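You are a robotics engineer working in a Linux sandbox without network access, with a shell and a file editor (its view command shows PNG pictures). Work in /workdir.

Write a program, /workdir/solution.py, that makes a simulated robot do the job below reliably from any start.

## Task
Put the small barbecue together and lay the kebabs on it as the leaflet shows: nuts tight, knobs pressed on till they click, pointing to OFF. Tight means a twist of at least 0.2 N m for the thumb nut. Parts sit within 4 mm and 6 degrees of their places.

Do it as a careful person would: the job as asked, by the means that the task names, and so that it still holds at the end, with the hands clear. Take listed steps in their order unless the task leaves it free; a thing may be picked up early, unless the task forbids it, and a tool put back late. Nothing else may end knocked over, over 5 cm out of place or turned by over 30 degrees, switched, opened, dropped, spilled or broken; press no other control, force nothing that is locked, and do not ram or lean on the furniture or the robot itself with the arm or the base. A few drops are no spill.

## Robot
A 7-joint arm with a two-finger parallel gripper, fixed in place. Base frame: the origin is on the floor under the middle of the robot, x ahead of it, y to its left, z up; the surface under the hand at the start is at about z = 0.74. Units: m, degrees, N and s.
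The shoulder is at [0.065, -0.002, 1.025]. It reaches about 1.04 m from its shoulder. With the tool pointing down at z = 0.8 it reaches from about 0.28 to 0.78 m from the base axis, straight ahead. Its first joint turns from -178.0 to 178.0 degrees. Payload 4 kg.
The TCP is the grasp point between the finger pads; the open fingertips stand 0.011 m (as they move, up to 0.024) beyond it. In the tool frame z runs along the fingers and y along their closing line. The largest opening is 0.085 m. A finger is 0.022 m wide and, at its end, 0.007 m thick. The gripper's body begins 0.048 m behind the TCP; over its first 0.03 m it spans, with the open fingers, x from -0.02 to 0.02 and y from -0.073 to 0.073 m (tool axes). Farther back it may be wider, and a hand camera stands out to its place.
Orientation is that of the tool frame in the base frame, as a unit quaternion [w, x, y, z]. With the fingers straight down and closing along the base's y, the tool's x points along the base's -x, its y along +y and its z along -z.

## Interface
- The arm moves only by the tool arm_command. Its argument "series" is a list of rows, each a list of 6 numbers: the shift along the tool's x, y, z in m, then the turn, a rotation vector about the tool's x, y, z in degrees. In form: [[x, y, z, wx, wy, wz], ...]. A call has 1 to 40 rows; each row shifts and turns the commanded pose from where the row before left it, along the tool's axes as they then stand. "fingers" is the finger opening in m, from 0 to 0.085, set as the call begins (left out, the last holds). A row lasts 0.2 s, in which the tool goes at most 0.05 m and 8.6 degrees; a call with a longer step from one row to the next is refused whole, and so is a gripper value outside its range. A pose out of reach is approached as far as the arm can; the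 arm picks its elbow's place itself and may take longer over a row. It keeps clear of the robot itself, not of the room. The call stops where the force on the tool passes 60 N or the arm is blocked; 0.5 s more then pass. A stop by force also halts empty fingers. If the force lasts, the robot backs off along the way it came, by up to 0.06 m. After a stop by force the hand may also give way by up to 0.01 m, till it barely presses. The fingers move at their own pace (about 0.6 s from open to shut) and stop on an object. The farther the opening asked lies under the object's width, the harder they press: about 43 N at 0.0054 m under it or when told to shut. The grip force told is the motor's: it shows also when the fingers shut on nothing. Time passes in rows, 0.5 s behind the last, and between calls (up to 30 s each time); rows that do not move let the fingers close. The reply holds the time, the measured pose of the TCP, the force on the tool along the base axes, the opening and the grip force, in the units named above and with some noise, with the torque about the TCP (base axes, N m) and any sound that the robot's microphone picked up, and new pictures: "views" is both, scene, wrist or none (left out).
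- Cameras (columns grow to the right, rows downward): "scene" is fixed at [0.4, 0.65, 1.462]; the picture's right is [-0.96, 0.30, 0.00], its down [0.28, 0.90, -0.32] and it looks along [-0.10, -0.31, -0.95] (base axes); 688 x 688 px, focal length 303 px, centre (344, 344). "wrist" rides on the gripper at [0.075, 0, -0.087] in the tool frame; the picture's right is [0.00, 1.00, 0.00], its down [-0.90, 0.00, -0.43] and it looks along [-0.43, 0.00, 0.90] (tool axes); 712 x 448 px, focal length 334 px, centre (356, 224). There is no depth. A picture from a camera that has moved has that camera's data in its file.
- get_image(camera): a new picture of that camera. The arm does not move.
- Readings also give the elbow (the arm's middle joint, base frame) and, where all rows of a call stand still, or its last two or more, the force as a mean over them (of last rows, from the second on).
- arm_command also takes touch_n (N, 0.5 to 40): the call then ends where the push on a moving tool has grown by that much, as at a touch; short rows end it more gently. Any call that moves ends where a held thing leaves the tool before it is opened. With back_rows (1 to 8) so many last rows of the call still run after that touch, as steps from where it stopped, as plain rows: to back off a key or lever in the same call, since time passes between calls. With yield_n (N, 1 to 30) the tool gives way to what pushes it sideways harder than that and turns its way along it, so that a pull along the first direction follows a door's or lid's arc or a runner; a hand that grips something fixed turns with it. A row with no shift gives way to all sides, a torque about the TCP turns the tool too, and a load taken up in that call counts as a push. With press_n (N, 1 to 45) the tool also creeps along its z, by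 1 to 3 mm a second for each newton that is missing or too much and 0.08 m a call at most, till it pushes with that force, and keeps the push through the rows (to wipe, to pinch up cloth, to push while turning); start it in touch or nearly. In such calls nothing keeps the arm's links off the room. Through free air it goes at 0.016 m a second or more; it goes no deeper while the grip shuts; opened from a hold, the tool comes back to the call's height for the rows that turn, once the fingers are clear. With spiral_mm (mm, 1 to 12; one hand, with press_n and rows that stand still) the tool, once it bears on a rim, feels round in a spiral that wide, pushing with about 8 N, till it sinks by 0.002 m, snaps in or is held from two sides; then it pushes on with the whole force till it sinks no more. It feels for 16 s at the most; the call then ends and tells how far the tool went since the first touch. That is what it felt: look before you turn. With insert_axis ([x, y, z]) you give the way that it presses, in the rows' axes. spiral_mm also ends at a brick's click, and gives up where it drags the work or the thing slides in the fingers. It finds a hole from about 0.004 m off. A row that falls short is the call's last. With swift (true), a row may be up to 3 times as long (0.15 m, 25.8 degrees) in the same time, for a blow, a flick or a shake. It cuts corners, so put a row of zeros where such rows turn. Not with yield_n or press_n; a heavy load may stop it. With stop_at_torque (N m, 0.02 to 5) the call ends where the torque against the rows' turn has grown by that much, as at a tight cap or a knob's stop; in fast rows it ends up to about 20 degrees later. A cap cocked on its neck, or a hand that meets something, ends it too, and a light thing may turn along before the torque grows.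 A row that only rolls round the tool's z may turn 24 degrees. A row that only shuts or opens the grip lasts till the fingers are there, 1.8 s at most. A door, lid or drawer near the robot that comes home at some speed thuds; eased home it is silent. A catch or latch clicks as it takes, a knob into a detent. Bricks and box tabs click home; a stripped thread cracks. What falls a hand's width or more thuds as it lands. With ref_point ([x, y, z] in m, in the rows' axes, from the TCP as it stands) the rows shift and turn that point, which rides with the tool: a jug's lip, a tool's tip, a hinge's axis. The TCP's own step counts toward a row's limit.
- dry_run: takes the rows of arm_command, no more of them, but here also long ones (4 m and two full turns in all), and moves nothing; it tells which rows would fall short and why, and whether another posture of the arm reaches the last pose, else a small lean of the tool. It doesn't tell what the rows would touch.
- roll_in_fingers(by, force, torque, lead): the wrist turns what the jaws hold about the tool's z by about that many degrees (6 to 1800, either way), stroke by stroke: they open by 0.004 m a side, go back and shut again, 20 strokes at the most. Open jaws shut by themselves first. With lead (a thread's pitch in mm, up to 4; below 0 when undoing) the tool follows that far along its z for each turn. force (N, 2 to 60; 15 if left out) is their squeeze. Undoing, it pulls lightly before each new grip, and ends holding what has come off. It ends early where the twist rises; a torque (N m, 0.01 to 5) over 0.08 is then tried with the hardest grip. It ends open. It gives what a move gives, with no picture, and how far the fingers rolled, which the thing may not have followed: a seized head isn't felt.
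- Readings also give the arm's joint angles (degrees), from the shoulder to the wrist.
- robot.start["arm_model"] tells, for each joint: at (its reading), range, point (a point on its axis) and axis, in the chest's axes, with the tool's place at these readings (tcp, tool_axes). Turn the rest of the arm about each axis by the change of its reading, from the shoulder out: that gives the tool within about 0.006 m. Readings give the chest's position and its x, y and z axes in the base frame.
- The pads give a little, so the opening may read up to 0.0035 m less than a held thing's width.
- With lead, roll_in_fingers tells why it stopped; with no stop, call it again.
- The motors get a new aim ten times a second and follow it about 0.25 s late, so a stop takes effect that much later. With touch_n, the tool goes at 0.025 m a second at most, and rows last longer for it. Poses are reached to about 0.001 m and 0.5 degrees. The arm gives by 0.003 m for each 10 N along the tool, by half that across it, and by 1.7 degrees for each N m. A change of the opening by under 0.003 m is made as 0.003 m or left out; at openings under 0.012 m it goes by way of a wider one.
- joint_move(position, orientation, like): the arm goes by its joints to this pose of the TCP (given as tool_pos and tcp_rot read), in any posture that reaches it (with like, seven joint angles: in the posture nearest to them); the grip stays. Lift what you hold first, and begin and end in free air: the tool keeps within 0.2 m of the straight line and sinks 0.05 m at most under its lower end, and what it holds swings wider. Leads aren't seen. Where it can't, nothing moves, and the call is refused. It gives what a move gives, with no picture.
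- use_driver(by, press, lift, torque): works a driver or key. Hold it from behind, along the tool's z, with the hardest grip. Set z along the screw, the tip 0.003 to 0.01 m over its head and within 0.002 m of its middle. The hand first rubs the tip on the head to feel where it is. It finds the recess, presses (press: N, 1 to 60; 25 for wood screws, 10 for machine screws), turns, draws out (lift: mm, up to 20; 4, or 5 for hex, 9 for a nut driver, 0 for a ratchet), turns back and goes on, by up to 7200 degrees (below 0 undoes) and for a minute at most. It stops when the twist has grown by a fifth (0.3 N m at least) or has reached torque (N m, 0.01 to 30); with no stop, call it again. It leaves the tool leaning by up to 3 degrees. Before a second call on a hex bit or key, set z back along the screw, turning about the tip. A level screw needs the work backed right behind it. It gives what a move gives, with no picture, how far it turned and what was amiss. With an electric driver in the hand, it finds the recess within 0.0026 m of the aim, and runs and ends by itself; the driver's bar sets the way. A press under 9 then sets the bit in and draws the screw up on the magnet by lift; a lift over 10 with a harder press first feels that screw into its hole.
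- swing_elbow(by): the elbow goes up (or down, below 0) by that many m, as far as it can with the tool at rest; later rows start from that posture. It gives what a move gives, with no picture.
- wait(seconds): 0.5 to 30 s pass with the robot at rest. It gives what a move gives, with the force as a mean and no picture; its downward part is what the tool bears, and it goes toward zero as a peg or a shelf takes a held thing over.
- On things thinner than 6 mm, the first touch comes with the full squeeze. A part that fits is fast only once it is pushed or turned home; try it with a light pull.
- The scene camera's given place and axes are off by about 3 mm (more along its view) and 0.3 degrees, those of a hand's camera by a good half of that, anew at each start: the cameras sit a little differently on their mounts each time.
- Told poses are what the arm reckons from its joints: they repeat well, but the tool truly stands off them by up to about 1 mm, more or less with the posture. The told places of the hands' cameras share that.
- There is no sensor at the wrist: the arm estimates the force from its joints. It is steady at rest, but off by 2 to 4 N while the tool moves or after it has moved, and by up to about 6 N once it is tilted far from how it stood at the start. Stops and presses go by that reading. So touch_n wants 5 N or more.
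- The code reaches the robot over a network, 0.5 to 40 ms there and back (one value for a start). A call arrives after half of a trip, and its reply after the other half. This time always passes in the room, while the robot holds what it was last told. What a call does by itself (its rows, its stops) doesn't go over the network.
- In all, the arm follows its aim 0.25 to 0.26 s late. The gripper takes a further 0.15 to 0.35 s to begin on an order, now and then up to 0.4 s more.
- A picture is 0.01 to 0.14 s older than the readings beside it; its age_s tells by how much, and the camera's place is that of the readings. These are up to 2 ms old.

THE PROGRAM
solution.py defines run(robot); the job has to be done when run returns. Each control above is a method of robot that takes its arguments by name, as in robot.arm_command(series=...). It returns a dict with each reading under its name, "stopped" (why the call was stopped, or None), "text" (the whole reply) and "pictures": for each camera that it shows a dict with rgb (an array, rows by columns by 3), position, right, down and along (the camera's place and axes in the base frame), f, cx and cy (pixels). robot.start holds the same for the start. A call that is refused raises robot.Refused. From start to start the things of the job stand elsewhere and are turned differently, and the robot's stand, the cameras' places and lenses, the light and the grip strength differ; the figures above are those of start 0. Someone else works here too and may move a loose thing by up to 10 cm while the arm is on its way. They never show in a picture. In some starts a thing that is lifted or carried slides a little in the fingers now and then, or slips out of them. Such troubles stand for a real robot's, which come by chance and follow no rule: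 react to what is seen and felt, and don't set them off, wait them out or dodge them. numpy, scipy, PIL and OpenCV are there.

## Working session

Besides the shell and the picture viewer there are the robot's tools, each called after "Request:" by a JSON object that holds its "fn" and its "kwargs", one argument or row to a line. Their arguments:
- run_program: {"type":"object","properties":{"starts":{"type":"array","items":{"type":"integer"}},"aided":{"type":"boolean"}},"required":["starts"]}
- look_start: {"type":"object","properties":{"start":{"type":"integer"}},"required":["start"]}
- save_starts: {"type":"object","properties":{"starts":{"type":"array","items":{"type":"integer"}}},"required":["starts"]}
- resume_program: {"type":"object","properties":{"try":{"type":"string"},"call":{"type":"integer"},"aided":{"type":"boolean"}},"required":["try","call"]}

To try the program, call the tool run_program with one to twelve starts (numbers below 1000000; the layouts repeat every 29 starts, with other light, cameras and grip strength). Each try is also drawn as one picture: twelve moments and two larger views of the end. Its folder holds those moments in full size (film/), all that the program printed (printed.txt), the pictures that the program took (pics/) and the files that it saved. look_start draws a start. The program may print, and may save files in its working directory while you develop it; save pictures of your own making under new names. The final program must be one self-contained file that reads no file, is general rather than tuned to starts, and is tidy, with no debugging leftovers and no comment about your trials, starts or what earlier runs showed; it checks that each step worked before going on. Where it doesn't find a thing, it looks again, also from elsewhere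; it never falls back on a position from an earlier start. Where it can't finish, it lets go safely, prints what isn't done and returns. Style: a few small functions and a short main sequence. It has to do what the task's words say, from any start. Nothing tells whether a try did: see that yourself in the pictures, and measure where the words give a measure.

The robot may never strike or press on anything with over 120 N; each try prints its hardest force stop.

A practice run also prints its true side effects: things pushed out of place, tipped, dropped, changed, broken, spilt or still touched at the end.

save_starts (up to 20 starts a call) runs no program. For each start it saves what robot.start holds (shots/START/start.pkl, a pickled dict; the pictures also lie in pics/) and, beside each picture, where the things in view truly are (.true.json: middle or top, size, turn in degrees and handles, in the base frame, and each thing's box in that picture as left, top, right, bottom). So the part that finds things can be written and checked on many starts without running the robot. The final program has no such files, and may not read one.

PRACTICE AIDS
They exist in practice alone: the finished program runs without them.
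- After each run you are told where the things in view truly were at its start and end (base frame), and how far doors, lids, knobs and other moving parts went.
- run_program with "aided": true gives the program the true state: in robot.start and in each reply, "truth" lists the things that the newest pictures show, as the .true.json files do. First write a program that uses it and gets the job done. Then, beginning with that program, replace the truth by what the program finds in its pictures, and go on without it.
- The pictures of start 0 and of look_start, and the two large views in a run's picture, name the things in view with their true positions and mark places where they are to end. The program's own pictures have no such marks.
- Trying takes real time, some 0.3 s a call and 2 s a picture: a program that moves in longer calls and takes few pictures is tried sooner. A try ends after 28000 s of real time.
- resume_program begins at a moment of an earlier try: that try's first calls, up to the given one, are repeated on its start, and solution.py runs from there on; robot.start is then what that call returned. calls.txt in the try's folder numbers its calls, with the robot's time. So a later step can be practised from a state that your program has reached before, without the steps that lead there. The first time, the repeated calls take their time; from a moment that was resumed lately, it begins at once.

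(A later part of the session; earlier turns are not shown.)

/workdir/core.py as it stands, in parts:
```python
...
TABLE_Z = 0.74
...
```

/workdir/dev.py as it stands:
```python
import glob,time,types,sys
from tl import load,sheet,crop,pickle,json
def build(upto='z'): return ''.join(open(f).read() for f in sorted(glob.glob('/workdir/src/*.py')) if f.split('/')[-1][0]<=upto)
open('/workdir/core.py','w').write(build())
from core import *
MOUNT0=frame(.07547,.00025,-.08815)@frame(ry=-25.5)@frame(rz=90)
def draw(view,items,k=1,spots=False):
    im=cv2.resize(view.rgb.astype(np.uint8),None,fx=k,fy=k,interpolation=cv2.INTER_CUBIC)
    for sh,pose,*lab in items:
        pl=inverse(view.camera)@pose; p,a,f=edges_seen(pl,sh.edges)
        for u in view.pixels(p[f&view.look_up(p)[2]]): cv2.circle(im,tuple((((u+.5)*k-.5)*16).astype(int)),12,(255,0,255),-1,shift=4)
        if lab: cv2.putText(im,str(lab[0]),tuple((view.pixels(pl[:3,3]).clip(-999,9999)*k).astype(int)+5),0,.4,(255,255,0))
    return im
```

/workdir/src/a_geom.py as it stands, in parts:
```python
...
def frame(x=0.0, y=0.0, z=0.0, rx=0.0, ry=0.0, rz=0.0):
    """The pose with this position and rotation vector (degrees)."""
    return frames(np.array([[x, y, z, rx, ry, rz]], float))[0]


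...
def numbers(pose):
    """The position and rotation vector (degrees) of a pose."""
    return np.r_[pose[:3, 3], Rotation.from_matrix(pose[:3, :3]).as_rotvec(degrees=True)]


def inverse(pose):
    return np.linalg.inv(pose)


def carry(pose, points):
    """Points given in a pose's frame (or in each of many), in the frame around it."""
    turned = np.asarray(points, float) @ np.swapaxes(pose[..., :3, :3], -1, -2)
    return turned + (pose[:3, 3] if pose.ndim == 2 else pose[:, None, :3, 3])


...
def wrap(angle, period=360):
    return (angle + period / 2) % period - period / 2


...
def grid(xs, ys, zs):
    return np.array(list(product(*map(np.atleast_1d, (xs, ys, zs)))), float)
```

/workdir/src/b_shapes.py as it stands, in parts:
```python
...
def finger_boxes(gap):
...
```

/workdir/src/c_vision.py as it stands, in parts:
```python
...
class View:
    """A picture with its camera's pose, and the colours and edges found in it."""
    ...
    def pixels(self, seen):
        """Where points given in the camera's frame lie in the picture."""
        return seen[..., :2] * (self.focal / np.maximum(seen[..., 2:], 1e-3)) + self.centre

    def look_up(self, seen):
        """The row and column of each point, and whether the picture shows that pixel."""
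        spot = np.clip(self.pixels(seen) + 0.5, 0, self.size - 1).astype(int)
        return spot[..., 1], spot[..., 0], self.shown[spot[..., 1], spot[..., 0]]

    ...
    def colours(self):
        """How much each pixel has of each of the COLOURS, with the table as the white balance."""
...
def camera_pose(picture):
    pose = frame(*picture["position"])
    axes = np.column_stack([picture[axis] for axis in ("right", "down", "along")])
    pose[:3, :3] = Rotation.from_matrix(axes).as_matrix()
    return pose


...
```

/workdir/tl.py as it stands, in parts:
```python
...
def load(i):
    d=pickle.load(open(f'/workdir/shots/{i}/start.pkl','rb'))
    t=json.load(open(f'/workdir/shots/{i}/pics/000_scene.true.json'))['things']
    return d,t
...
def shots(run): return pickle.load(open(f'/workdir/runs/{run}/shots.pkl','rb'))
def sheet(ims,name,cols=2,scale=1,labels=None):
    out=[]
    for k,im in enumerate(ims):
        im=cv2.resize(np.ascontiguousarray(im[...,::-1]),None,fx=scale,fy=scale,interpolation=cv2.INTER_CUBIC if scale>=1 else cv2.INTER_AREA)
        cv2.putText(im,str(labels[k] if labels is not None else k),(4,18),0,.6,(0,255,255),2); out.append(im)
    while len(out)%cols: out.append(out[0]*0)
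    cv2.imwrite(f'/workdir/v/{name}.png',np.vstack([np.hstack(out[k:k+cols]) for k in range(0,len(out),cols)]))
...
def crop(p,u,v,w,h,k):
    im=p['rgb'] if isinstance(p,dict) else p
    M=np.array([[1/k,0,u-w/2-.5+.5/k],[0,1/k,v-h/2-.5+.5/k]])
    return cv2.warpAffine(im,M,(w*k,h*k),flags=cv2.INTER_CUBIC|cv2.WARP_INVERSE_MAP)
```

View /workdir/start0/pics/000_scene.png

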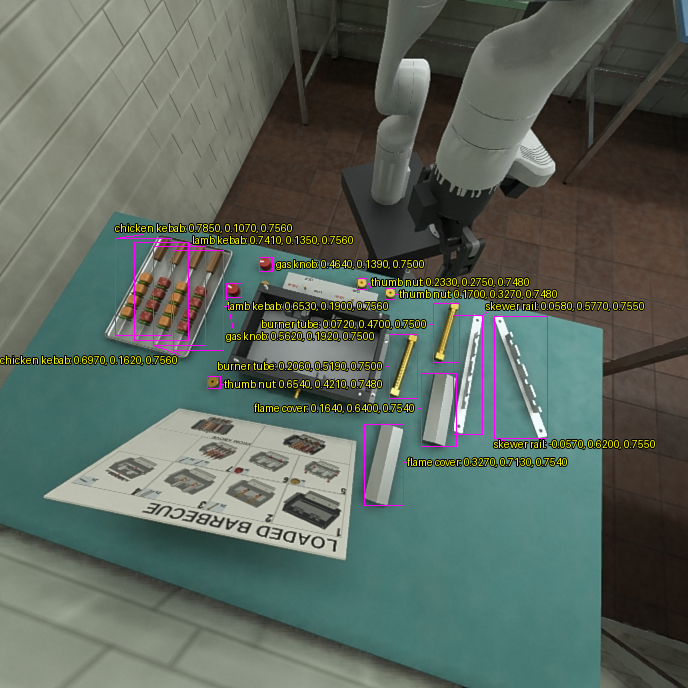

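```bash
cd /workdir && cat > /tmp/a.py <<'E'
import sys; sys.path.insert(0,'/workdir')
from dev import *
d,t=load(0)
print(d.keys()); print(d['text']); print(d['arm_model'])
for x in t: print(x)
S=pickle.load(open('runs/007_start0/shots.pkl','rb'))
print([ (i,s['tag']) for i,s in enumerate(S)])
S8=pickle.load(open('runs/008_start0/shots.pkl','rb'))
print([ (i,s['tag']) for i,s in enumerate(S8)])
sheet([S[i]['rgb'] for i in (0,3,4,6)],'a')
E
python3 /tmp/a.py
```

```text
dict_keys(['stopped', 'text', 'time', 'tool_pos', 'tcp_rot', 'force', 'ft_torque', 'finger_gap', 'grip_force', 'joint angles', 'elbow', 'chest position', 'chest axes', 'pictures', 'arm_model'])
time: 0.0
tool_pos: [0.1859, 0.4208, 1.0732]
tcp_rot: [0.0, 0.0, 1.0, 0.0]
force: [0.0, 0.0, 0.0]
ft_torque: [0.0, 0.0, 0.0]
finger_gap: 0.0852
grip_force: 0.1
joint angles: [72.9, 17.7, -0.3, 80.2, 0.1, 82.1, 106.8]
elbow: [0.103, 0.1199, 1.4259]
chest position: [0.0001, 0.0, 1.025]
chest axes: [[1.0, 0.0004, 0.0], [-0.0004, 1.0, 0.0], [0.0, 0.0, 1.0]]
{'at': [72.94, 17.66, -0.29, 80.23, 0.09, 82.09, 106.76], 'range': [[-175.0, 175.0], [-126.0, 126.0], [-175.0, 175.0], [2.0, 145.0], [-175.0, 175.0], [-117.0, 117.0], [-175.0, 175.0]], 'point': [[0.06, 0.0, -0.1284], [0.0651, -0.0016, 0.0], [0.09, 0.0576, 0.2005], [0.1026, 0.1204, 0.4009], [0.1561, 0.32, 0.3723], [0.1862, 0.4205, 0.3578], [0.186, 0.4206, 0.1903]], 'axis': [[0.0, 0.0, 1.0], [-0.956, 0.2934, 0.0], [-0.089, -0.2901, -0.9529], [-0.9574, 0.2888, 0.0015], [-0.2859, -0.9484, 0.1372], [-0.9575, 0.2886, -0.0001], [-0.0002, -0.0003, 1.0]], 'slides': [False, False, False, False, False, False, False], 'tcp': [0.1861, 0.4206, 0.0483], 'tool_axes': [[-1.0, 0.0003, -0.0002], [0.0003, 1.0, 0.0003], [0.0002, 0.0003, -1.0]]}
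{'name': 'burner tube', 'centre': [0.206, 0.519, 0.75], 'size': [0.02, 0.159, 0.02], 'yaw': 141.0, 'tilt': 0, 'foot_top_z': [0.74, 0.76], 'box': [389, 334, 417, 398]}
{'name': 'flame cover', 'centre': [0.164, 0.64, 0.754], 'size': [0.05, 0.159, 0.027], 'yaw': -33.0, 'tilt': 0, 'foot_top_z': [0.74, 0.767], 'box': [421, 373, 456, 446]}
{'name': 'burner tube', 'centre': [0.072, 0.47, 0.75], 'size': [0.02, 0.159, 0.02], 'yaw': -38.0, 'tilt': 0, 'foot_top_z': [0.74, 0.76], 'box': [433, 303, 459, 362]}
{'name': 'flame cover', 'centre': [0.327, 0.713, 0.754], 'size': [0.05, 0.159, 0.027], 'yaw': -33.0, 'tilt': 0, 'foot_top_z': [0.74, 0.767], 'box': [364, 424, 403, 505]}
{'name': 'skewer rail', 'centre': [-0.057, 0.62, 0.755], 'size': [0.304, 0.022, 0.03], 'yaw': -97.0, 'tilt': 0, 'foot_top_z': [0.74, 0.77], 'box': [494, 316, 547, 438]}
{'name': 'skewer rail', 'centre': [0.058, 0.577, 0.755], 'size': [0.304, 0.022, 0.03], 'yaw': 56.0, 'tilt': 0, 'foot_top_z': [0.74, 0.77], 'box': [453, 315, 482, 434]}
{'name': 'lamb kebab', 'centre': [0.741, 0.135, 0.756], 'size': [0.026, 0.292, 0.024], 'yaw': -32.0, 'tilt': 0, 'foot_top_z': [0.744, 0.768], 'box': [134, 242, 188, 340]}
{'name': 'lamb kebab', 'centre': [0.653, 0.19, 0.756], 'size': [0.026, 0.292, 0.024], 'yaw': -32.0, 'tilt': 0, 'foot_top_z': [0.744, 0.768], 'box': [173, 250, 223, 350]}
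{'name': 'chicken kebab', 'centre': [0.785, 0.107, 0.756], 'size': [0.026, 0.292, 0.024], 'yaw': -32.0, 'tilt': 0, 'foot_top_z': [0.744, 0.768], 'box': [115, 238, 171, 335]}
{'name': 'chicken kebab', 'centre': [0.697, 0.162, 0.756], 'size': [0.026, 0.292, 0.024], 'yaw': -32.0, 'tilt': 0, 'foot_top_z': [0.744, 0.768], 'box': [153, 246, 205, 345]}
{'name': 'gas knob', 'centre': [0.464, 0.139, 0.75], 'size': [0.032, 0.032, 0.021], 'yaw': 65.0, 'tilt': 0, 'foot_top_z': [0.74, 0.761], 'box': [259, 257, 272, 271]}
{'name': 'gas knob', 'centre': [0.562, 0.192, 0.75], 'size': [0.032, 0.032, 0.021], 'yaw': 38.0, 'tilt': 0, 'foot_top_z': [0.74, 0.761], 'box': [226, 283, 241, 297]}
{'name': 'thumb nut', 'centre': [0.17, 0.327, 0.748], 'size': [0.026, 0.026, 0.016], 'yaw': 79.0, 'tilt': 0, 'foot_top_z': [0.74, 0.756], 'box': [385, 288, 395, 299]}
{'name': 'thumb nut', 'centre': [0.233, 0.275, 0.748], 'size': [0.026, 0.026, 0.016], 'yaw': -122.0, 'tilt': 0, 'foot_top_z': [0.74, 0.756], 'box': [357, 278, 367, 289]}
{'name': 'thumb nut', 'centre': [0.654, 0.421, 0.748], 'size': [0.026, 0.026, 0.016], 'yaw': -16.0, 'tilt': 0, 'foot_top_z': [0.74, 0.756], 'box': [207, 376, 220, 388]}
[(0, 'burner above'), (1, 'burner around'), (2, 'burner gripped'), (3, 'burner lifted'), (4, 'burner hover'), (5, 'burner down'), (6, 'burner done'), (7, 'burner above'), (8, 'burner around'), (9, 'burner gripped'), (10, 'burner lifted'), (11, 'burner hover'), (12, 'burner down'), (13, 'burner done'), (14, 'cover above'), (15, 'cover around'), (16, 'cover gripped'), (17, 'cover lifted'), (18, 'cover hover'), (19, 'cover down'), (20, 'cover done'), (21, 'rail above'), (22, 'rail around'), (23, 'rail gripped'), (24, 'rail lifted'), (25, 'rail hover'), (26, 'rail down'), (27, 'rail done'), (28, 'rail above'), (29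, 'rail around'), (30, 'rail gripped'), (31, 'rail lifted'), (32, 'rail hover'), (33, 'rail down'), (34, 'rail done'), (35, 'nut above'), (36, 'nut around'), (37, 'nut gripped'), (38, 'nut lifted'), (39, 'nut hover'), (40, 'nut on'), (41, 'nut rolled'), (42, 'nut rolled'), (43, 'nut rolled'), (44, 'nut done')]
[(0, 'knob above'), (1, 'knob around'), (2, 'knob gripped'), (3, 'knob lifted'), (4, 'knob hover'), (5, 'knob touch'), (6, 'knob pressed'), (7, 'knob pressed'), (8, 'knob pressed'), (9, 'knob pressed'), (10, 'knob done'), (11, 'kebab above'), (12, 'kebab around'), (13, 'kebab gripped'), (14, 'kebab lifted'), (15, 'kebab hover'), (16, 'kebab down'), (17, 'kebab done'), (18, 'top'), (19, 'side')]
```

```bash
cd /workdir && cat > /tmp/a.py <<'E'
import sys; sys.path.insert(0,'/workdir')
from dev import *
S=pickle.load(open('runs/007_start0/shots.pkl','rb'))
ids=(0,3,4,17,18,21,24,25,35,38,39,44)
sheet([S[i]['rgb'] for i in ids],'a',3,.85,[S[i]['tag'] for i in ids])
S=pickle.load(open('runs/008_start0/shots.pkl','rb'))
ids=(0,3,4,10,11,14,15,17,18)
sheet([S[i]['rgb'] for i in ids],'b',3,.85,[S[i]['tag'] for i in ids])
E
python3 /tmp/a.py
```

```text
(no output)
```

View /workdir/v/a.png

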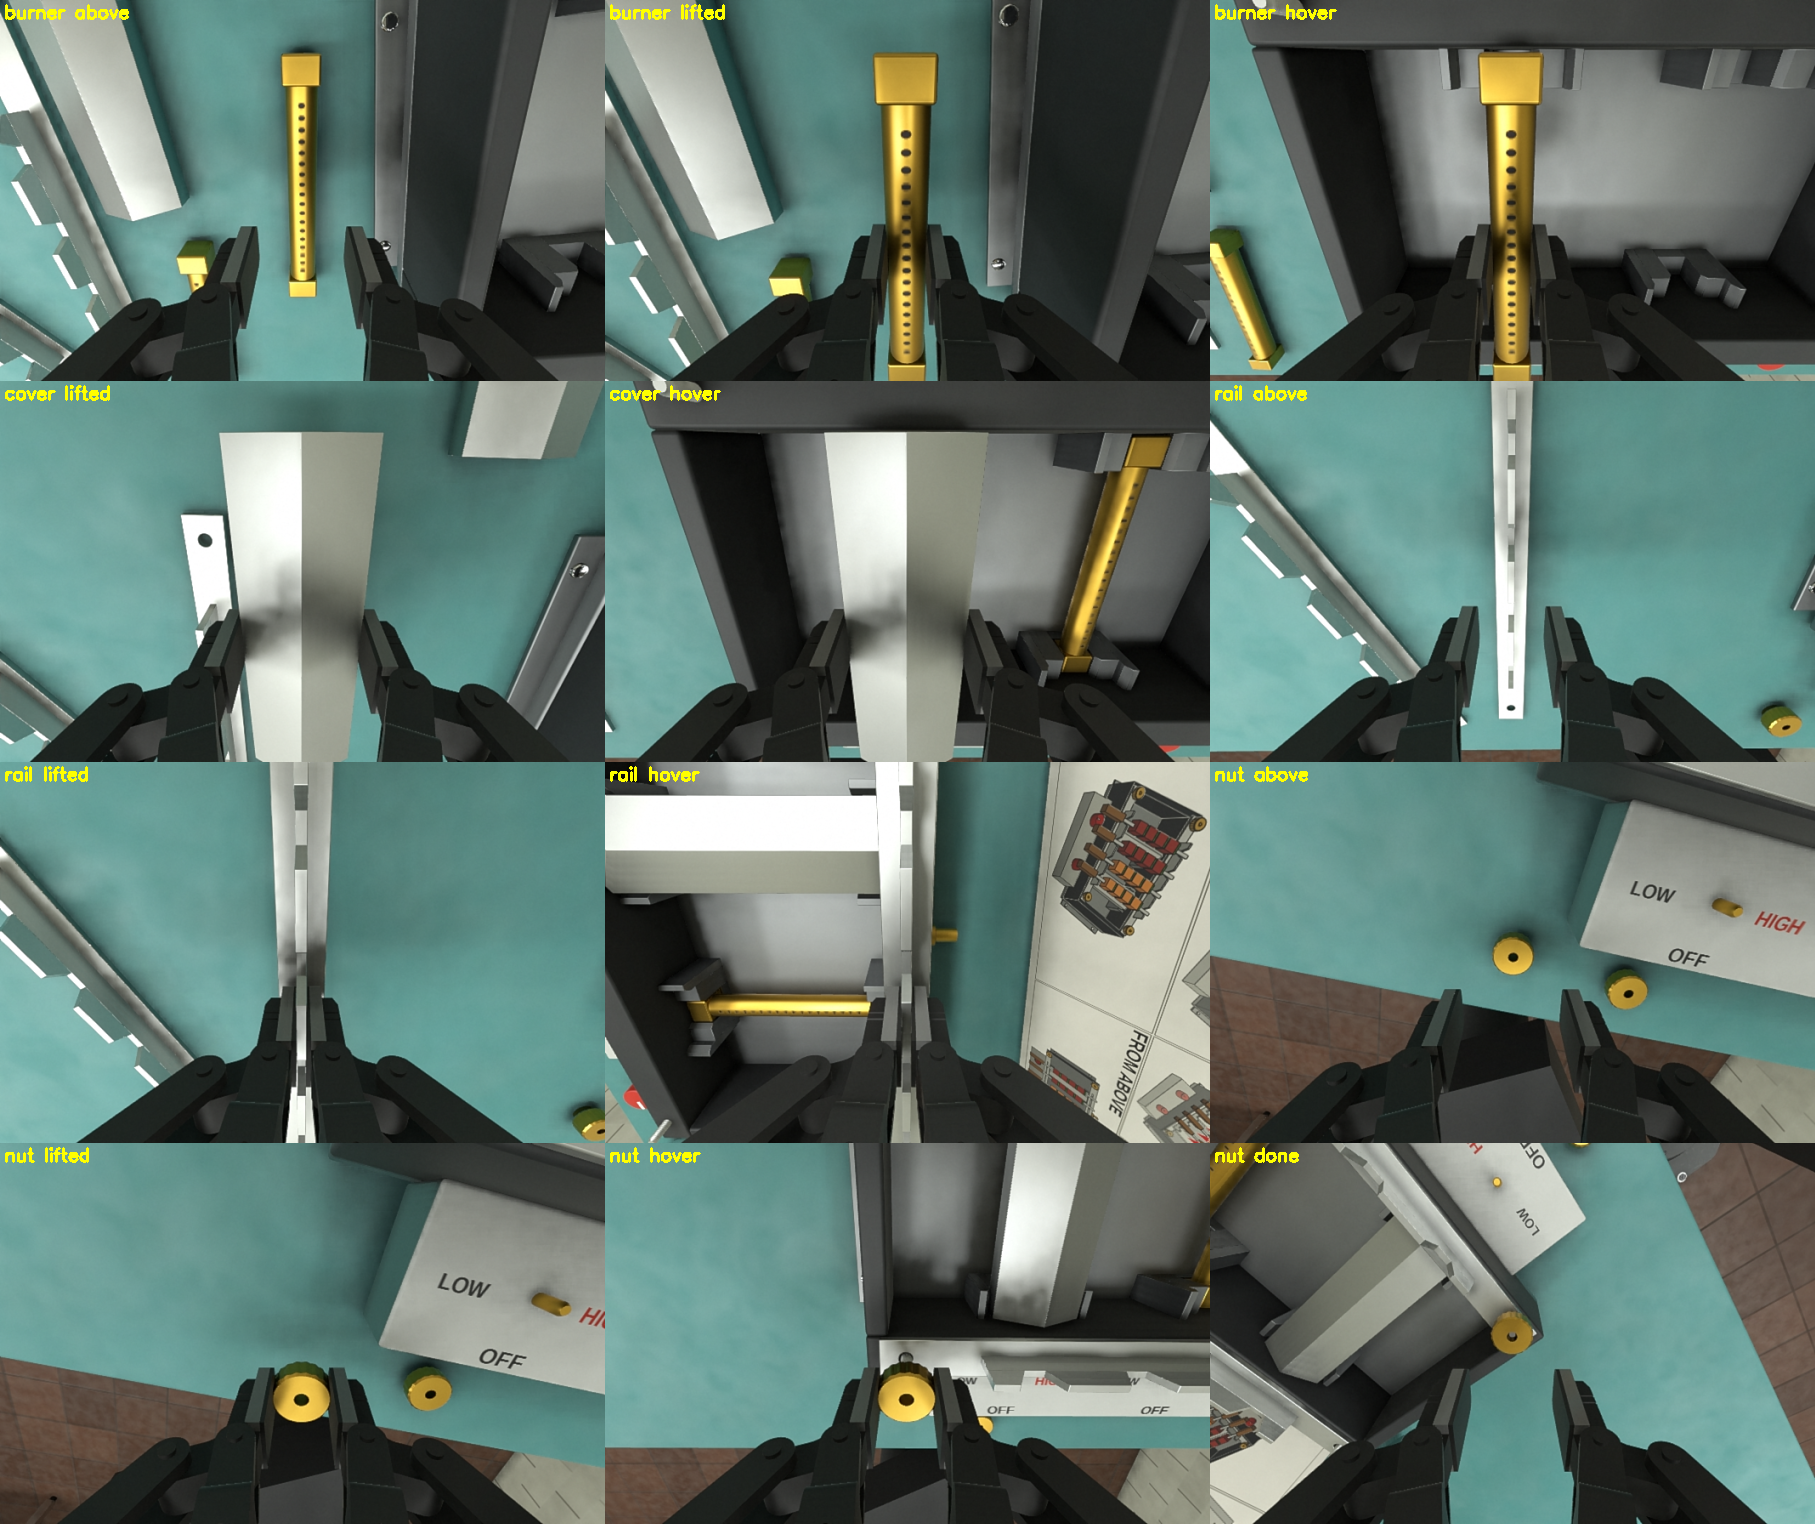

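View /workdir/v/b.png

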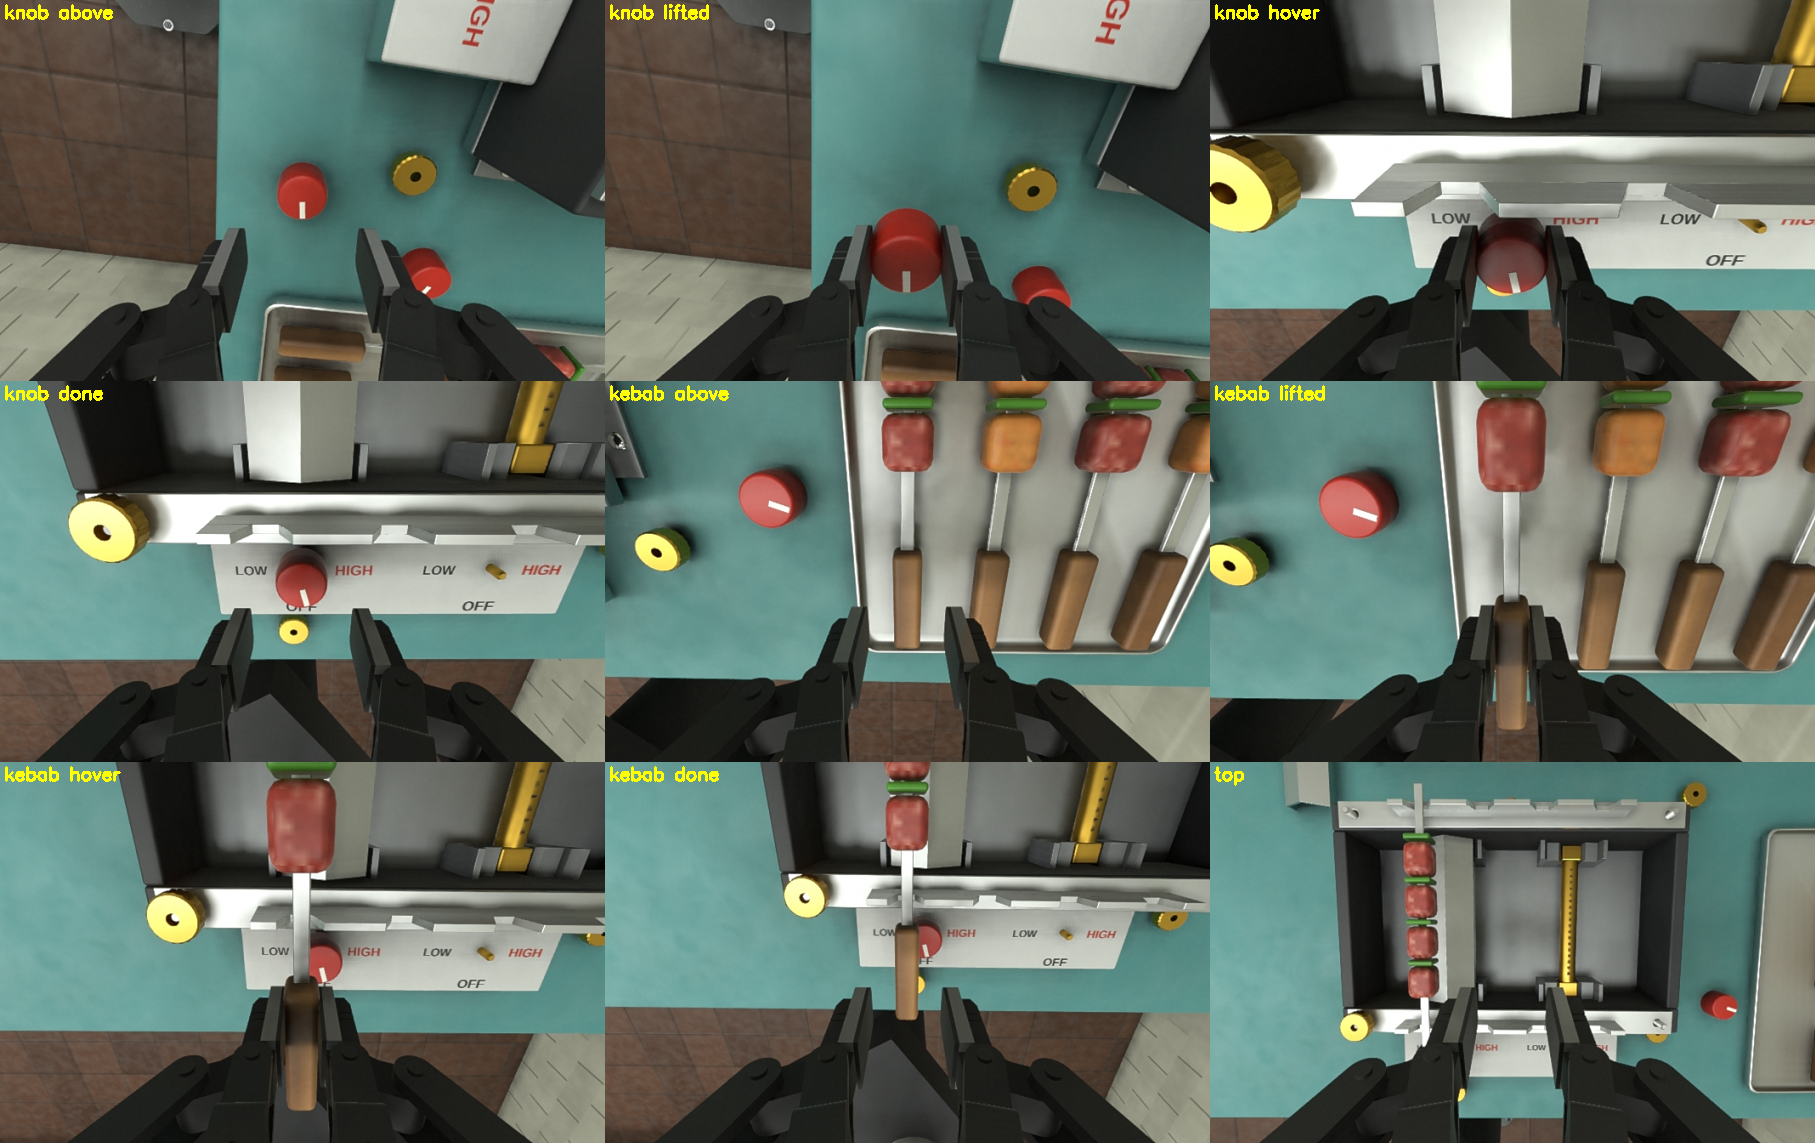

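```bash
cd /workdir && cat > /tmp/a.py <<'E'
import sys; sys.path.insert(0,'/workdir')
from dev import *
S=pickle.load(open('runs/005_start0/shots.pkl','rb'))
CORR=frame(.0009,-.0025,.0004,*np.degrees([.0043,-.0035,-.0011]))
out=[]
for k,g in ((7,.085),(10,.05),(13,.02),(15,.0)):
    print(S[k].keys(), S[k].get('gap'))
    v=View(S[k],camera=camera_pose(S[k])@CORR,tool=camera_pose(S[k])@inverse(MOUNT0),gap=g); 
    im=cv2.resize(np.clip((v.rgb/255)**.5*255,0,255).astype(np.uint8),None,fx=2,fy=2,interpolation=cv2.INTER_CUBIC)
    for j,box in enumerate(finger_boxes(g)[:5]):
        c=(v.pixels(carry(inverse(v.camera)@v.tool,grid(*box.T)))+.5)*2
        cv2.polylines(im,[cv2.convexHull(c.round().astype(np.int32))],True,[(255,0,0),(0,255,0),(0,0,255),(255,255,0),(255,0,255)][j],1)
    out.append(im[448:])
sheet(out,'a',1)
E
python3 /tmp/a.py
```

```text
dict_keys(['position', 'right', 'down', 'along', 'f', 'cx', 'cy', 'age_s', 'rgb', 'tool_pos', 'tool_R', 'truth']) None
dict_keys(['position', 'right', 'down', 'along', 'f', 'cx', 'cy', 'age_s', 'rgb', 'tool_pos', 'tool_R', 'truth', 'gap']) 0.05
dict_keys(['position', 'right', 'down', 'along', 'f', 'cx', 'cy', 'age_s', 'rgb', 'tool_pos', 'tool_R', 'truth', 'gap']) 0.0201
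dict_keys(['position', 'right', 'down', 'along', 'f', 'cx', 'cy', 'age_s', 'rgb', 'tool_pos', 'tool_R', 'truth', 'gap']) 0.0
```

View /workdir/v/a.png

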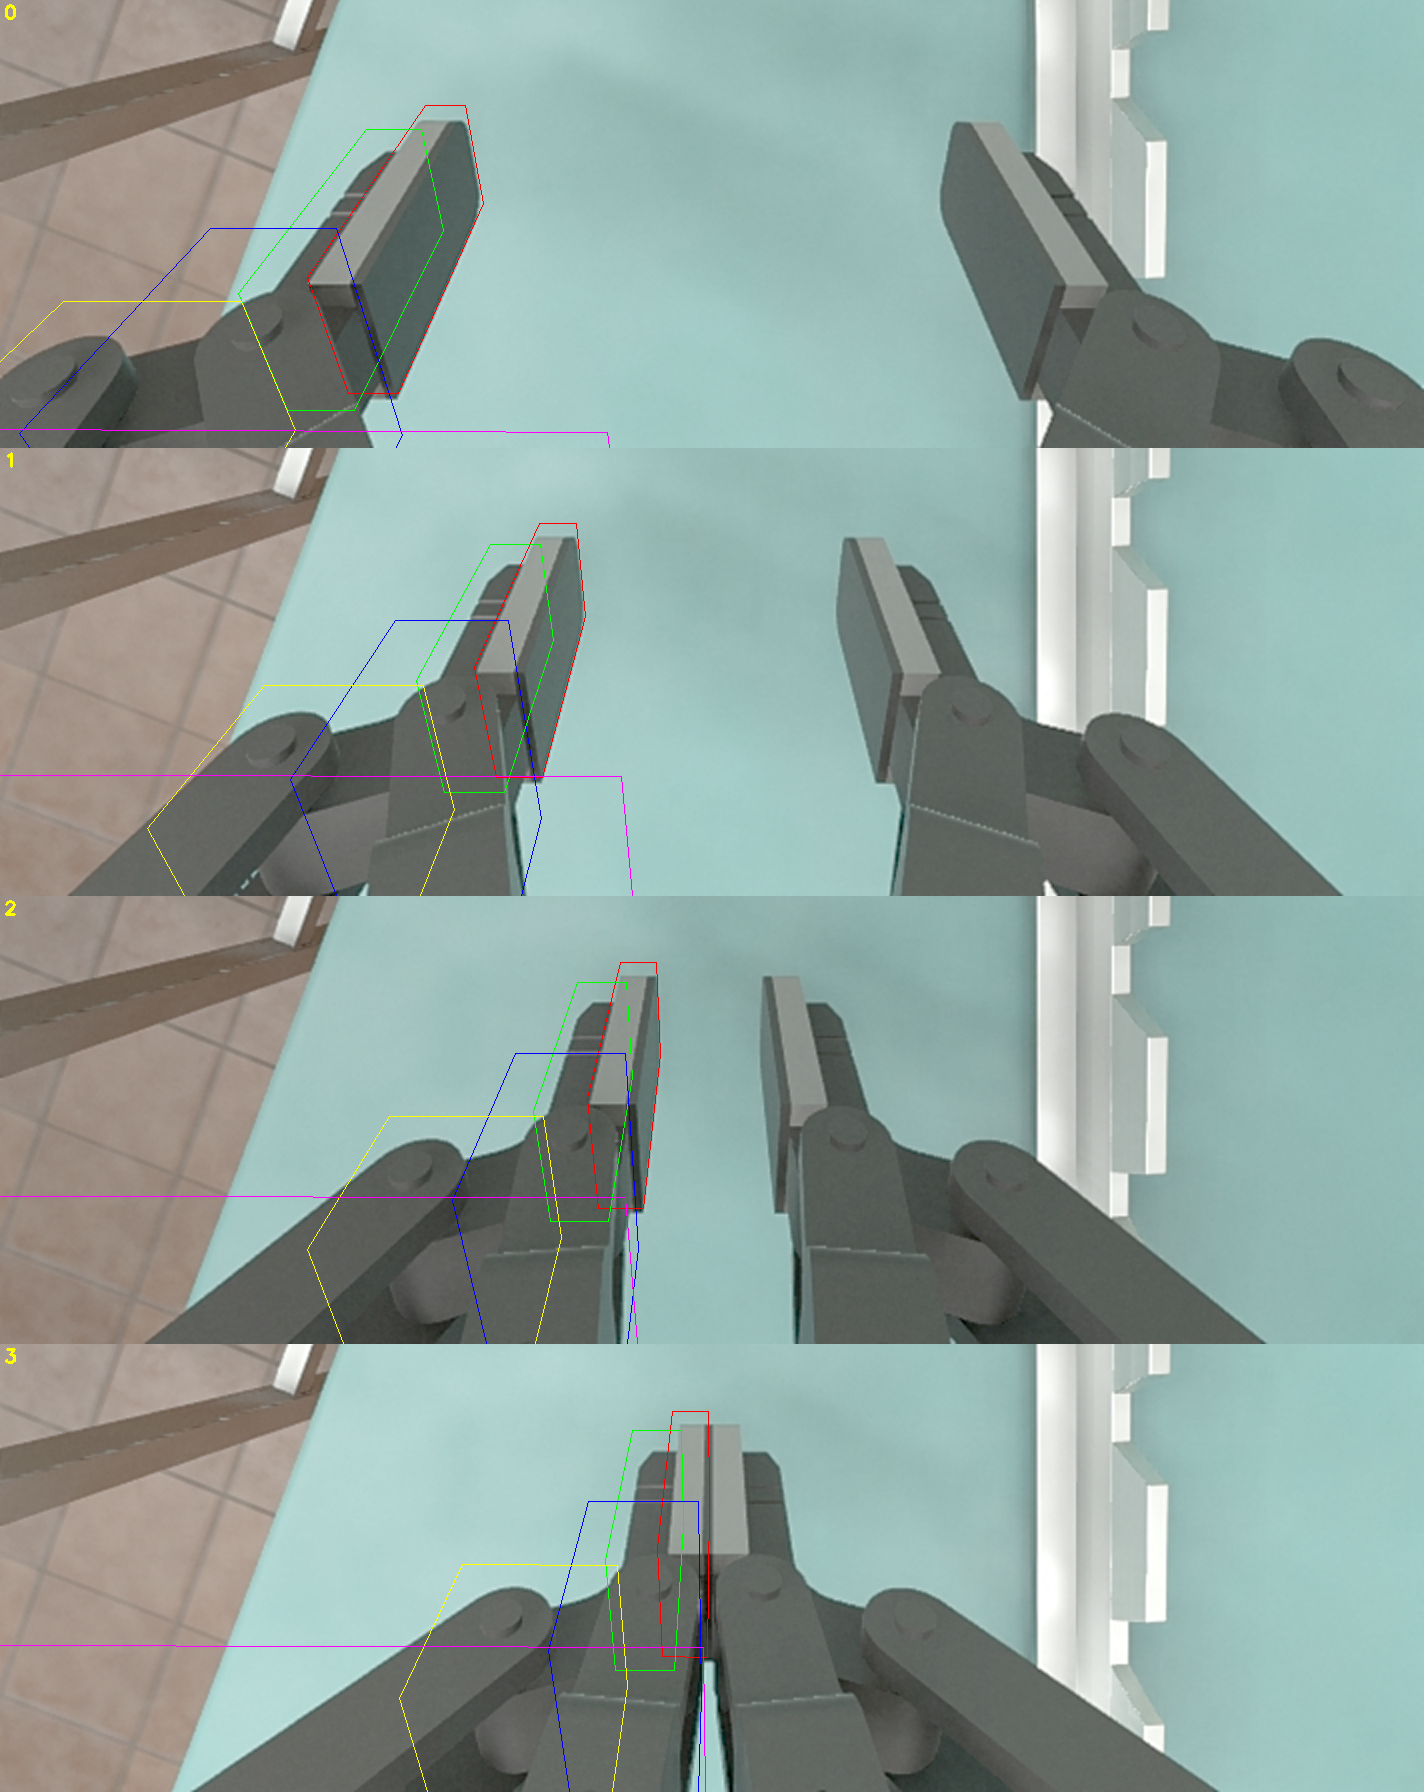

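```bash
cd /workdir && cat > /tmp/a.py <<'E'
import sys; sys.path.insert(0,'/workdir')
from dev import *
B=pickle.load(open('B.pkl','rb'))
for i in range(29):
    d,t=load(i); w,*q=d['tcp_rot']; T=frame(*d['tool_pos']); T[:3,:3]=Rotation.from_quat([*q,w]).as_matrix()
    m=numbers(inverse(MOUNT0)@inverse(T)@camera_pose(d['pictures']['wrist']))
    v=View(d['pictures']['scene'])
    P=grid(np.arange(-1,1.6,.01),np.arange(-1.5,1.5,.01),TABLE_Z); r,c,s=v.look_up(carry(inverse(v.camera),P))
    m2=((v.colours[TABLE,r,c]>.7)&s).reshape(260,300).astype(np.uint8); m2=cv2.morphologyEx(m2,cv2.MORPH_OPEN,np.ones((3,3)))
    n,lab,st,_=cv2.connectedComponentsWithStats(m2); Q=P[(lab==1+st[1:,4].argmax()).ravel()]
    b=B[i][0]; rect=cv2.minAreaRect(np.float32(carry(inverse(b),Q)[:,:2])); a=wrap(rect[2],90); F=b@frame(rz=a); L=carry(inverse(F),Q)
    parts=carry(inverse(F),[x['centre'] for x in t if 'kebab' not in x['name']])
    print(i,(m*[1e3,1e3,1e3,1,1,1]).round(1),d['chest position'],d['arm_model']['point'][0],round(d['pictures']['wrist']['f']),d['tool_pos'],d['joint angles'][6],'| tab',round(a),L[:,:2].min(0).round(2),L[:,:2].max(0).round(2),'parts',parts[:,:2].min(0).round(2),parts[:,:2].max(0).round(2))
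E
python3 /tmp/a.py; grep -i -E "roll|nut" runs/007_start0/printed.txt | cut -c1-600
```

```text
0 [-0.1 -0.   0.2 -0.1  0.1 -0. ] [0.0001, 0.0, 1.025] [0.06, 0.0, -0.1284] 334 [0.1859, 0.4208, 1.0732] 106.8 | tab 0 [-0.25 -0.7 ] [0.54 0.7 ] parts [-0.21 -0.25] [0.21 0.5 ]
1 [-0.  -0.4 -0.1  0.  -0.  -0. ] [0.0001, 0.0002, 1.0248] [0.06, 0.0, -0.1284] 334 [0.4223, 0.1823, 1.0846] 145.3 | tab 0 [-0.27 -0.7 ] [0.55 0.39] parts [-0.2  -0.23] [0.11 0.44]
2 [-0.1 -0.1 -0.   0.  -0.1  0. ] [0.0003, 0.0001, 1.0249] [0.06, 0.0, -0.1284] 334 [0.2667, 0.374, 1.0227] 119.0 | tab 0 [-0.25 -0.62] [0.54 0.69] parts [-0.23 -0.22] [0.18 0.45]
3 [-0.   0.  -0.1 -0.   0.  -0. ] [0.0001, -0.0002, 1.0246] [0.06, 0.0, -0.1284] 334 [0.3275, 0.3059, 1.0576] 130.9 | tab 0 [-0.26 -0.69] [0.55 0.7 ] parts [-0.21 -0.21] [0.17 0.55]
4 [ 0.  -0.  -0.1  0.   0.  -0. ] [-0.0001, -0.0001, 1.0247] [0.06, 0.0, -0.1284] 334 [0.4275, -0.1694, 1.119] -149.0 | tab 0 [-0.27 -0.71] [0.55 0.71] parts [-0.23 -0.23] [0.08 0.55]
5 [-0.1 -0.1 -0.  -0.  -0.  -0. ] [-0.0001, -0.0001, 1.0249] [0.06, 0.0, -0.1284] 334 [0.4541, 0.0731, 1.0835] 148.5 | tab 0 [-0.25 -0.69] [0.54 0.7 ] parts [-0.19 -0.26] [0.15 0.55]
6 [ 0.   0.1 -0.1 -0.   0.1 -0. ] [0.0, 0.0002, 1.0248] [0.06, 0.0, -0.1284] 334 [0.2706, -0.2615, 1.12] -128.5 | tab 0 [-0.25 -0.7 ] [0.55 0.7 ] parts [-0.2  -0.19] [0.18 0.55]
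7 [0.3 0.2 0.  0.  0.  0. ] [-0.0, -0.0, 1.0248] [0.06, 0.0, -0.1284] 334 [0.4633, 0.2836, 1.0436] 140.0 | tab 0 [-0.25 -0.69] [0.54 0.69] parts [-0.19 -0.23] [0.17 0.55]
8 [ 0.2  0.2  0.   0.1 -0.1  0. ] [-0.0001, -0.0001, 1.0248] [0.06, 0.0, -0.1284] 334 [0.4204, -0.1398, 1.1154] -152.6 | tab 0 [-0.26 -0.69] [0.54 0.7 ] parts [-0.22 -0.26] [0.15 0.42]
9 [ 0.1  0.4 -0.1  0.  -0.   0.1] [0.0, 0.0001, 1.0248] [0.06, 0.0, -0.1284] 334 [0.3008, 0.3253, 1.0494] 126.9 | tab 0 [-0.26 -0.69] [0.54 0.69] parts [-0.2  -0.19] [0.19 0.55]
10 [ 0.3 -0.1 -0.2 -0.1 -0.1  0. ] [0.0, -0.0, 1.0249] [0.06, 0.0, -0.1284] 334 [0.3496, -0.2988, 1.0484] -133.8 | tab 0 [-0.25 -0.69] [0.54 0.7 ] parts [-0.24 -0.21] [0.16 0.53]
11 [-0.  -0.1 -0.  -0.1 -0.  -0.1] [-0.0001, -0.0001, 1.0249] [0.06, 0.0, -0.1284] 334 [0.3798, -0.2594, 1.1306] -135.0 | tab 0 [-0.26 -0.69] [0.55 0.7 ] parts [-0.2 -0.2] [0.18 0.49]
12 [ 0.3 -0.4 -0.  -0.  -0.  -0.1] [-0.0001, 0.0002, 1.0249] [0.06, 0.0, -0.1284] 334 [0.4292, -0.1971, 1.0593] -139.9 | tab 0 [-0.26 -0.7 ] [0.54 0.7 ] parts [-0.2  -0.23] [0.19 0.52]
13 [ 0.1  0.2  0.  -0.   0.   0. ] [0.0, 0.0, 1.025] [0.06, 0.0, -0.1284] 334 [0.4597, -0.0107, 1.0917] 138.0 | tab 0 [-0.25 -0.7 ] [0.54 0.71] parts [-0.21 -0.24] [0.21 0.5 ]
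14 [-0.2 -0.1  0.1  0.1 -0.   0.1] [-0.0001, -0.0, 1.0249] [0.06, 0.0, -0.1284] 334 [0.4867, -0.2227, 1.0297] -136.9 | tab 0 [-0.26 -0.7 ] [0.55 0.7 ] parts [-0.22 -0.25] [0.19 0.53]
15 [ 0.1  0.   0.  -0.   0.   0.1] [0.0, 0.0001, 1.0249] [0.06, 0.0, -0.1284] 334 [0.4268, -0.0051, 1.0715] 138.8 | tab 0 [-0.25 -0.69] [0.54 0.69] parts [-0.21 -0.56] [0.15 0.56]
16 [-0.  -0.   0.2 -0.  -0.  -0.1] [-0.0002, -0.0, 1.0249] [0.06, 0.0, -0.1284] 334 [0.2442, -0.2862, 1.1165] -122.3 | tab 0 [-0.25 -0.69] [0.54 0.7 ] parts [-0.21 -0.11] [0.18 0.57]
17 [-0.   0.1  0.1  0.1  0.   0. ] [-0.0002, -0.0001, 1.0246] [0.06, 0.0, -0.1284] 334 [0.4492, -0.09, 1.1092] -159.0 | tab 0 [-0.26 -0.69] [0.54 0.7 ] parts [-0.23 -0.25] [0.17 0.5 ]
18 [ 0.  -0.1 -0.1 -0.   0.  -0.1] [0.0001, -0.0001, 1.0246] [0.06, 0.0, -0.1284] 334 [0.4381, 0.1403, 1.0449] 138.3 | tab 0 [-0.25 -0.7 ] [0.54 0.7 ] parts [-0.2  -0.22] [0.18 0.53]
19 [ 0.  -0.1 -0.   0.   0.   0.1] [0.0, -0.0, 1.0248] [0.06, 0.0, -0.1284] 334 [0.4806, 0.1148, 1.0691] 142.2 | tab 0 [-0.25 -0.69] [0.54 0.69] parts [-0.21 -0.21] [0.16 0.52]
20 [-0.1  0.2 -0.1 -0.   0.   0.1] [0.0002, 0.0, 1.0249] [0.06, 0.0, -0.1284] 334 [0.1639, -0.4525, 1.0401] -101.6 | tab 0 [-0.26 -0.7 ] [0.54 0.7 ] parts [-0.23 -0.22] [0.16 0.57]
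21 [-0.  -0.1 -0.   0.1  0.   0. ] [-0.0001, -0.0, 1.0246] [0.06, 0.0, -0.1284] 334 [0.2008, 0.4138, 1.0411] 108.5 | tab -1 [-0.26 -0.7 ] [0.55 0.71] parts [-0.21 -0.25] [0.12 0.53]
22 [-0.1 -0.3 -0.  -0.   0.  -0. ] [0.0, -0.0002, 1.0248] [0.06, 0.0, -0.1284] 334 [0.4422, 0.3162, 1.0551] 139.1 | tab 0 [-0.25 -0.69] [0.54 0.7 ] parts [-0.22 -0.53] [0.15 0.53]
23 [-0.1  0.2  0.2  0.  -0.   0.1] [-0.0, -0.0002, 1.0248] [0.06, 0.0, -0.1284] 334 [0.4485, -0.1012, 1.0804] -161.1 | tab 0 [-0.25 -0.7 ] [0.54 0.71] parts [-0.22 -0.23] [0.1  0.55]
24 [-0.1 -0.1  0.1 -0.  -0.1 -0. ] [-0.0001, 0.0, 1.0248] [0.06, 0.0, -0.1284] 334 [0.3561, 0.2724, 1.0309] 135.7 | tab 0 [-0.27 -0.7 ] [0.54 0.71] parts [-0.2  -0.23] [0.14 0.51]
25 [-0.1  0.   0.3  0.1  0.  -0. ] [0.0001, -0.0001, 1.0247] [0.06, 0.0, -0.1284] 334 [0.3491, 0.2989, 1.0773] 133.4 | tab 0 [-0.25 -0.7 ] [0.54 0.7 ] parts [-0.21 -0.25] [0.16 0.57]
26 [ 0.2  0.3 -0.2 -0.   0.1  0. ] [-0.0, -0.0001, 1.0247] [0.06, 0.0, -0.1284] 334 [0.4572, 0.2938, 1.0451] 139.6 | tab 0 [-0.26 -0.69] [0.53 0.7 ] parts [-0.19 -0.25] [0.16 0.51]
27 [-0.2 -0.  -0.  -0.  -0.1  0.1] [-0.0, 0.0001, 1.0248] [0.06, 0.0, -0.1284] 334 [0.507, 0.0503, 1.0499] 147.7 | tab 0 [-0.25 -0.69] [0.54 0.69] parts [-0.22 -0.19] [0.16 0.49]
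28 [-0.2  0.2 -0.   0.1  0.  -0. ] [-0.0001, -0.0001, 1.0248] [0.06, 0.0, -0.1284] 334 [0.4095, 0.1428, 1.1173] 145.1 | tab 0 [-0.25 -0.69] [0.54 0.7 ] parts [-0.21 -0.31] [0.1  0.52]
nut gripped 156.3 [0.1701, 0.3266, 0.7679] [0.9, -0.3, 0.0] 0.0257 43.2 []
roll 234.2 [0.2375, 0.4096, 0.8621] [-1.4, -0.8, -1.6] 0.0381 0.1 ['fingers rolled: 910.0', 'strokes: 6']
[0.1, -0.2, 0.25] [{'name': 'thumb nut', 'centre': [0.238, 0.41, 0.84], 'size': [0.026, 0.026, 0.016], 'yaw': -119.0, 'tilt': 0, 'foot_top_z': [0.832, 0.848]}]
roll 293.3 [0.2376, 0.41, 0.8595] [0.2, -3.0, -0.5] 0.0381 0.1 ['fingers rolled: 720.0', 'strokes: 5']
[0.36, 0.14, 0.18] [{'name': 'thumb nut', 'centre': [0.238, 0.41, 0.838], 'size': [0.026, 0.026, 0.016], 'yaw': -119.0, 'tilt': 0, 'foot_top_z': [0.83, 0.846]}]
roll 346.8 [0.2379, 0.4103, 0.858] [2.4, 1.5, -1.1] 0.0384 0.0 ['fingers rolled: 502.0', 'strokes: 5', 'stopped: the twist at the wrist rose to the torque asked for']
[-0.28, 0.43, 0.11] [{'name': 'thumb nut', 'centre': [0.238, 0.41, 0.837], 'size': [0.026, 0.026, 0.016], 'yaw': 65.0, 'tilt': 0, 'foot_top_z': [0.829, 0.845]}]
```

```bash
cd /workdir && cat > /tmp/a.py <<'E'
import sys; sys.path.insert(0,'/workdir')
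from dev import *
out=[]
HB=[((.045,.095),(-.03,.03),(-.12,-.078)),((-.04,.04),(-.04,.04),(-.15,-.065)),((-.046,.046),(-.046,.046),(-.35,-.15)),((.04,.085),(-.047,.047),(-.2,-.15))]
for i in (0,2,7,22,13,20):
    d,t=load(i); v=View(d['pictures']['scene']); T=camera_pose(d['pictures']['wrist'])@inverse(MOUNT0)
    u=v.pixels(carry(inverse(v.camera)@T,[0.02,0,-.11])); k=4; W=150
    im=crop(np.clip((v.rgb/255)**.6*255,0,255).astype(np.uint8),u[0]+.5,u[1]+.5,W,W,k).copy()
    for j,b in enumerate(HB):
        c=(v.pixels(carry(inverse(v.camera)@T,grid(*b)))-u+W/2)*k
        cv2.polylines(im,[cv2.convexHull(c.round().astype(np.int32))],True,[(255,0,0),(0,255,0),(0,0,255),(255,255,0)][j],1)
    out.append(im)
sheet(out,'a',3)
E
python3 /tmp/a.py
```

```text
(no output)
```

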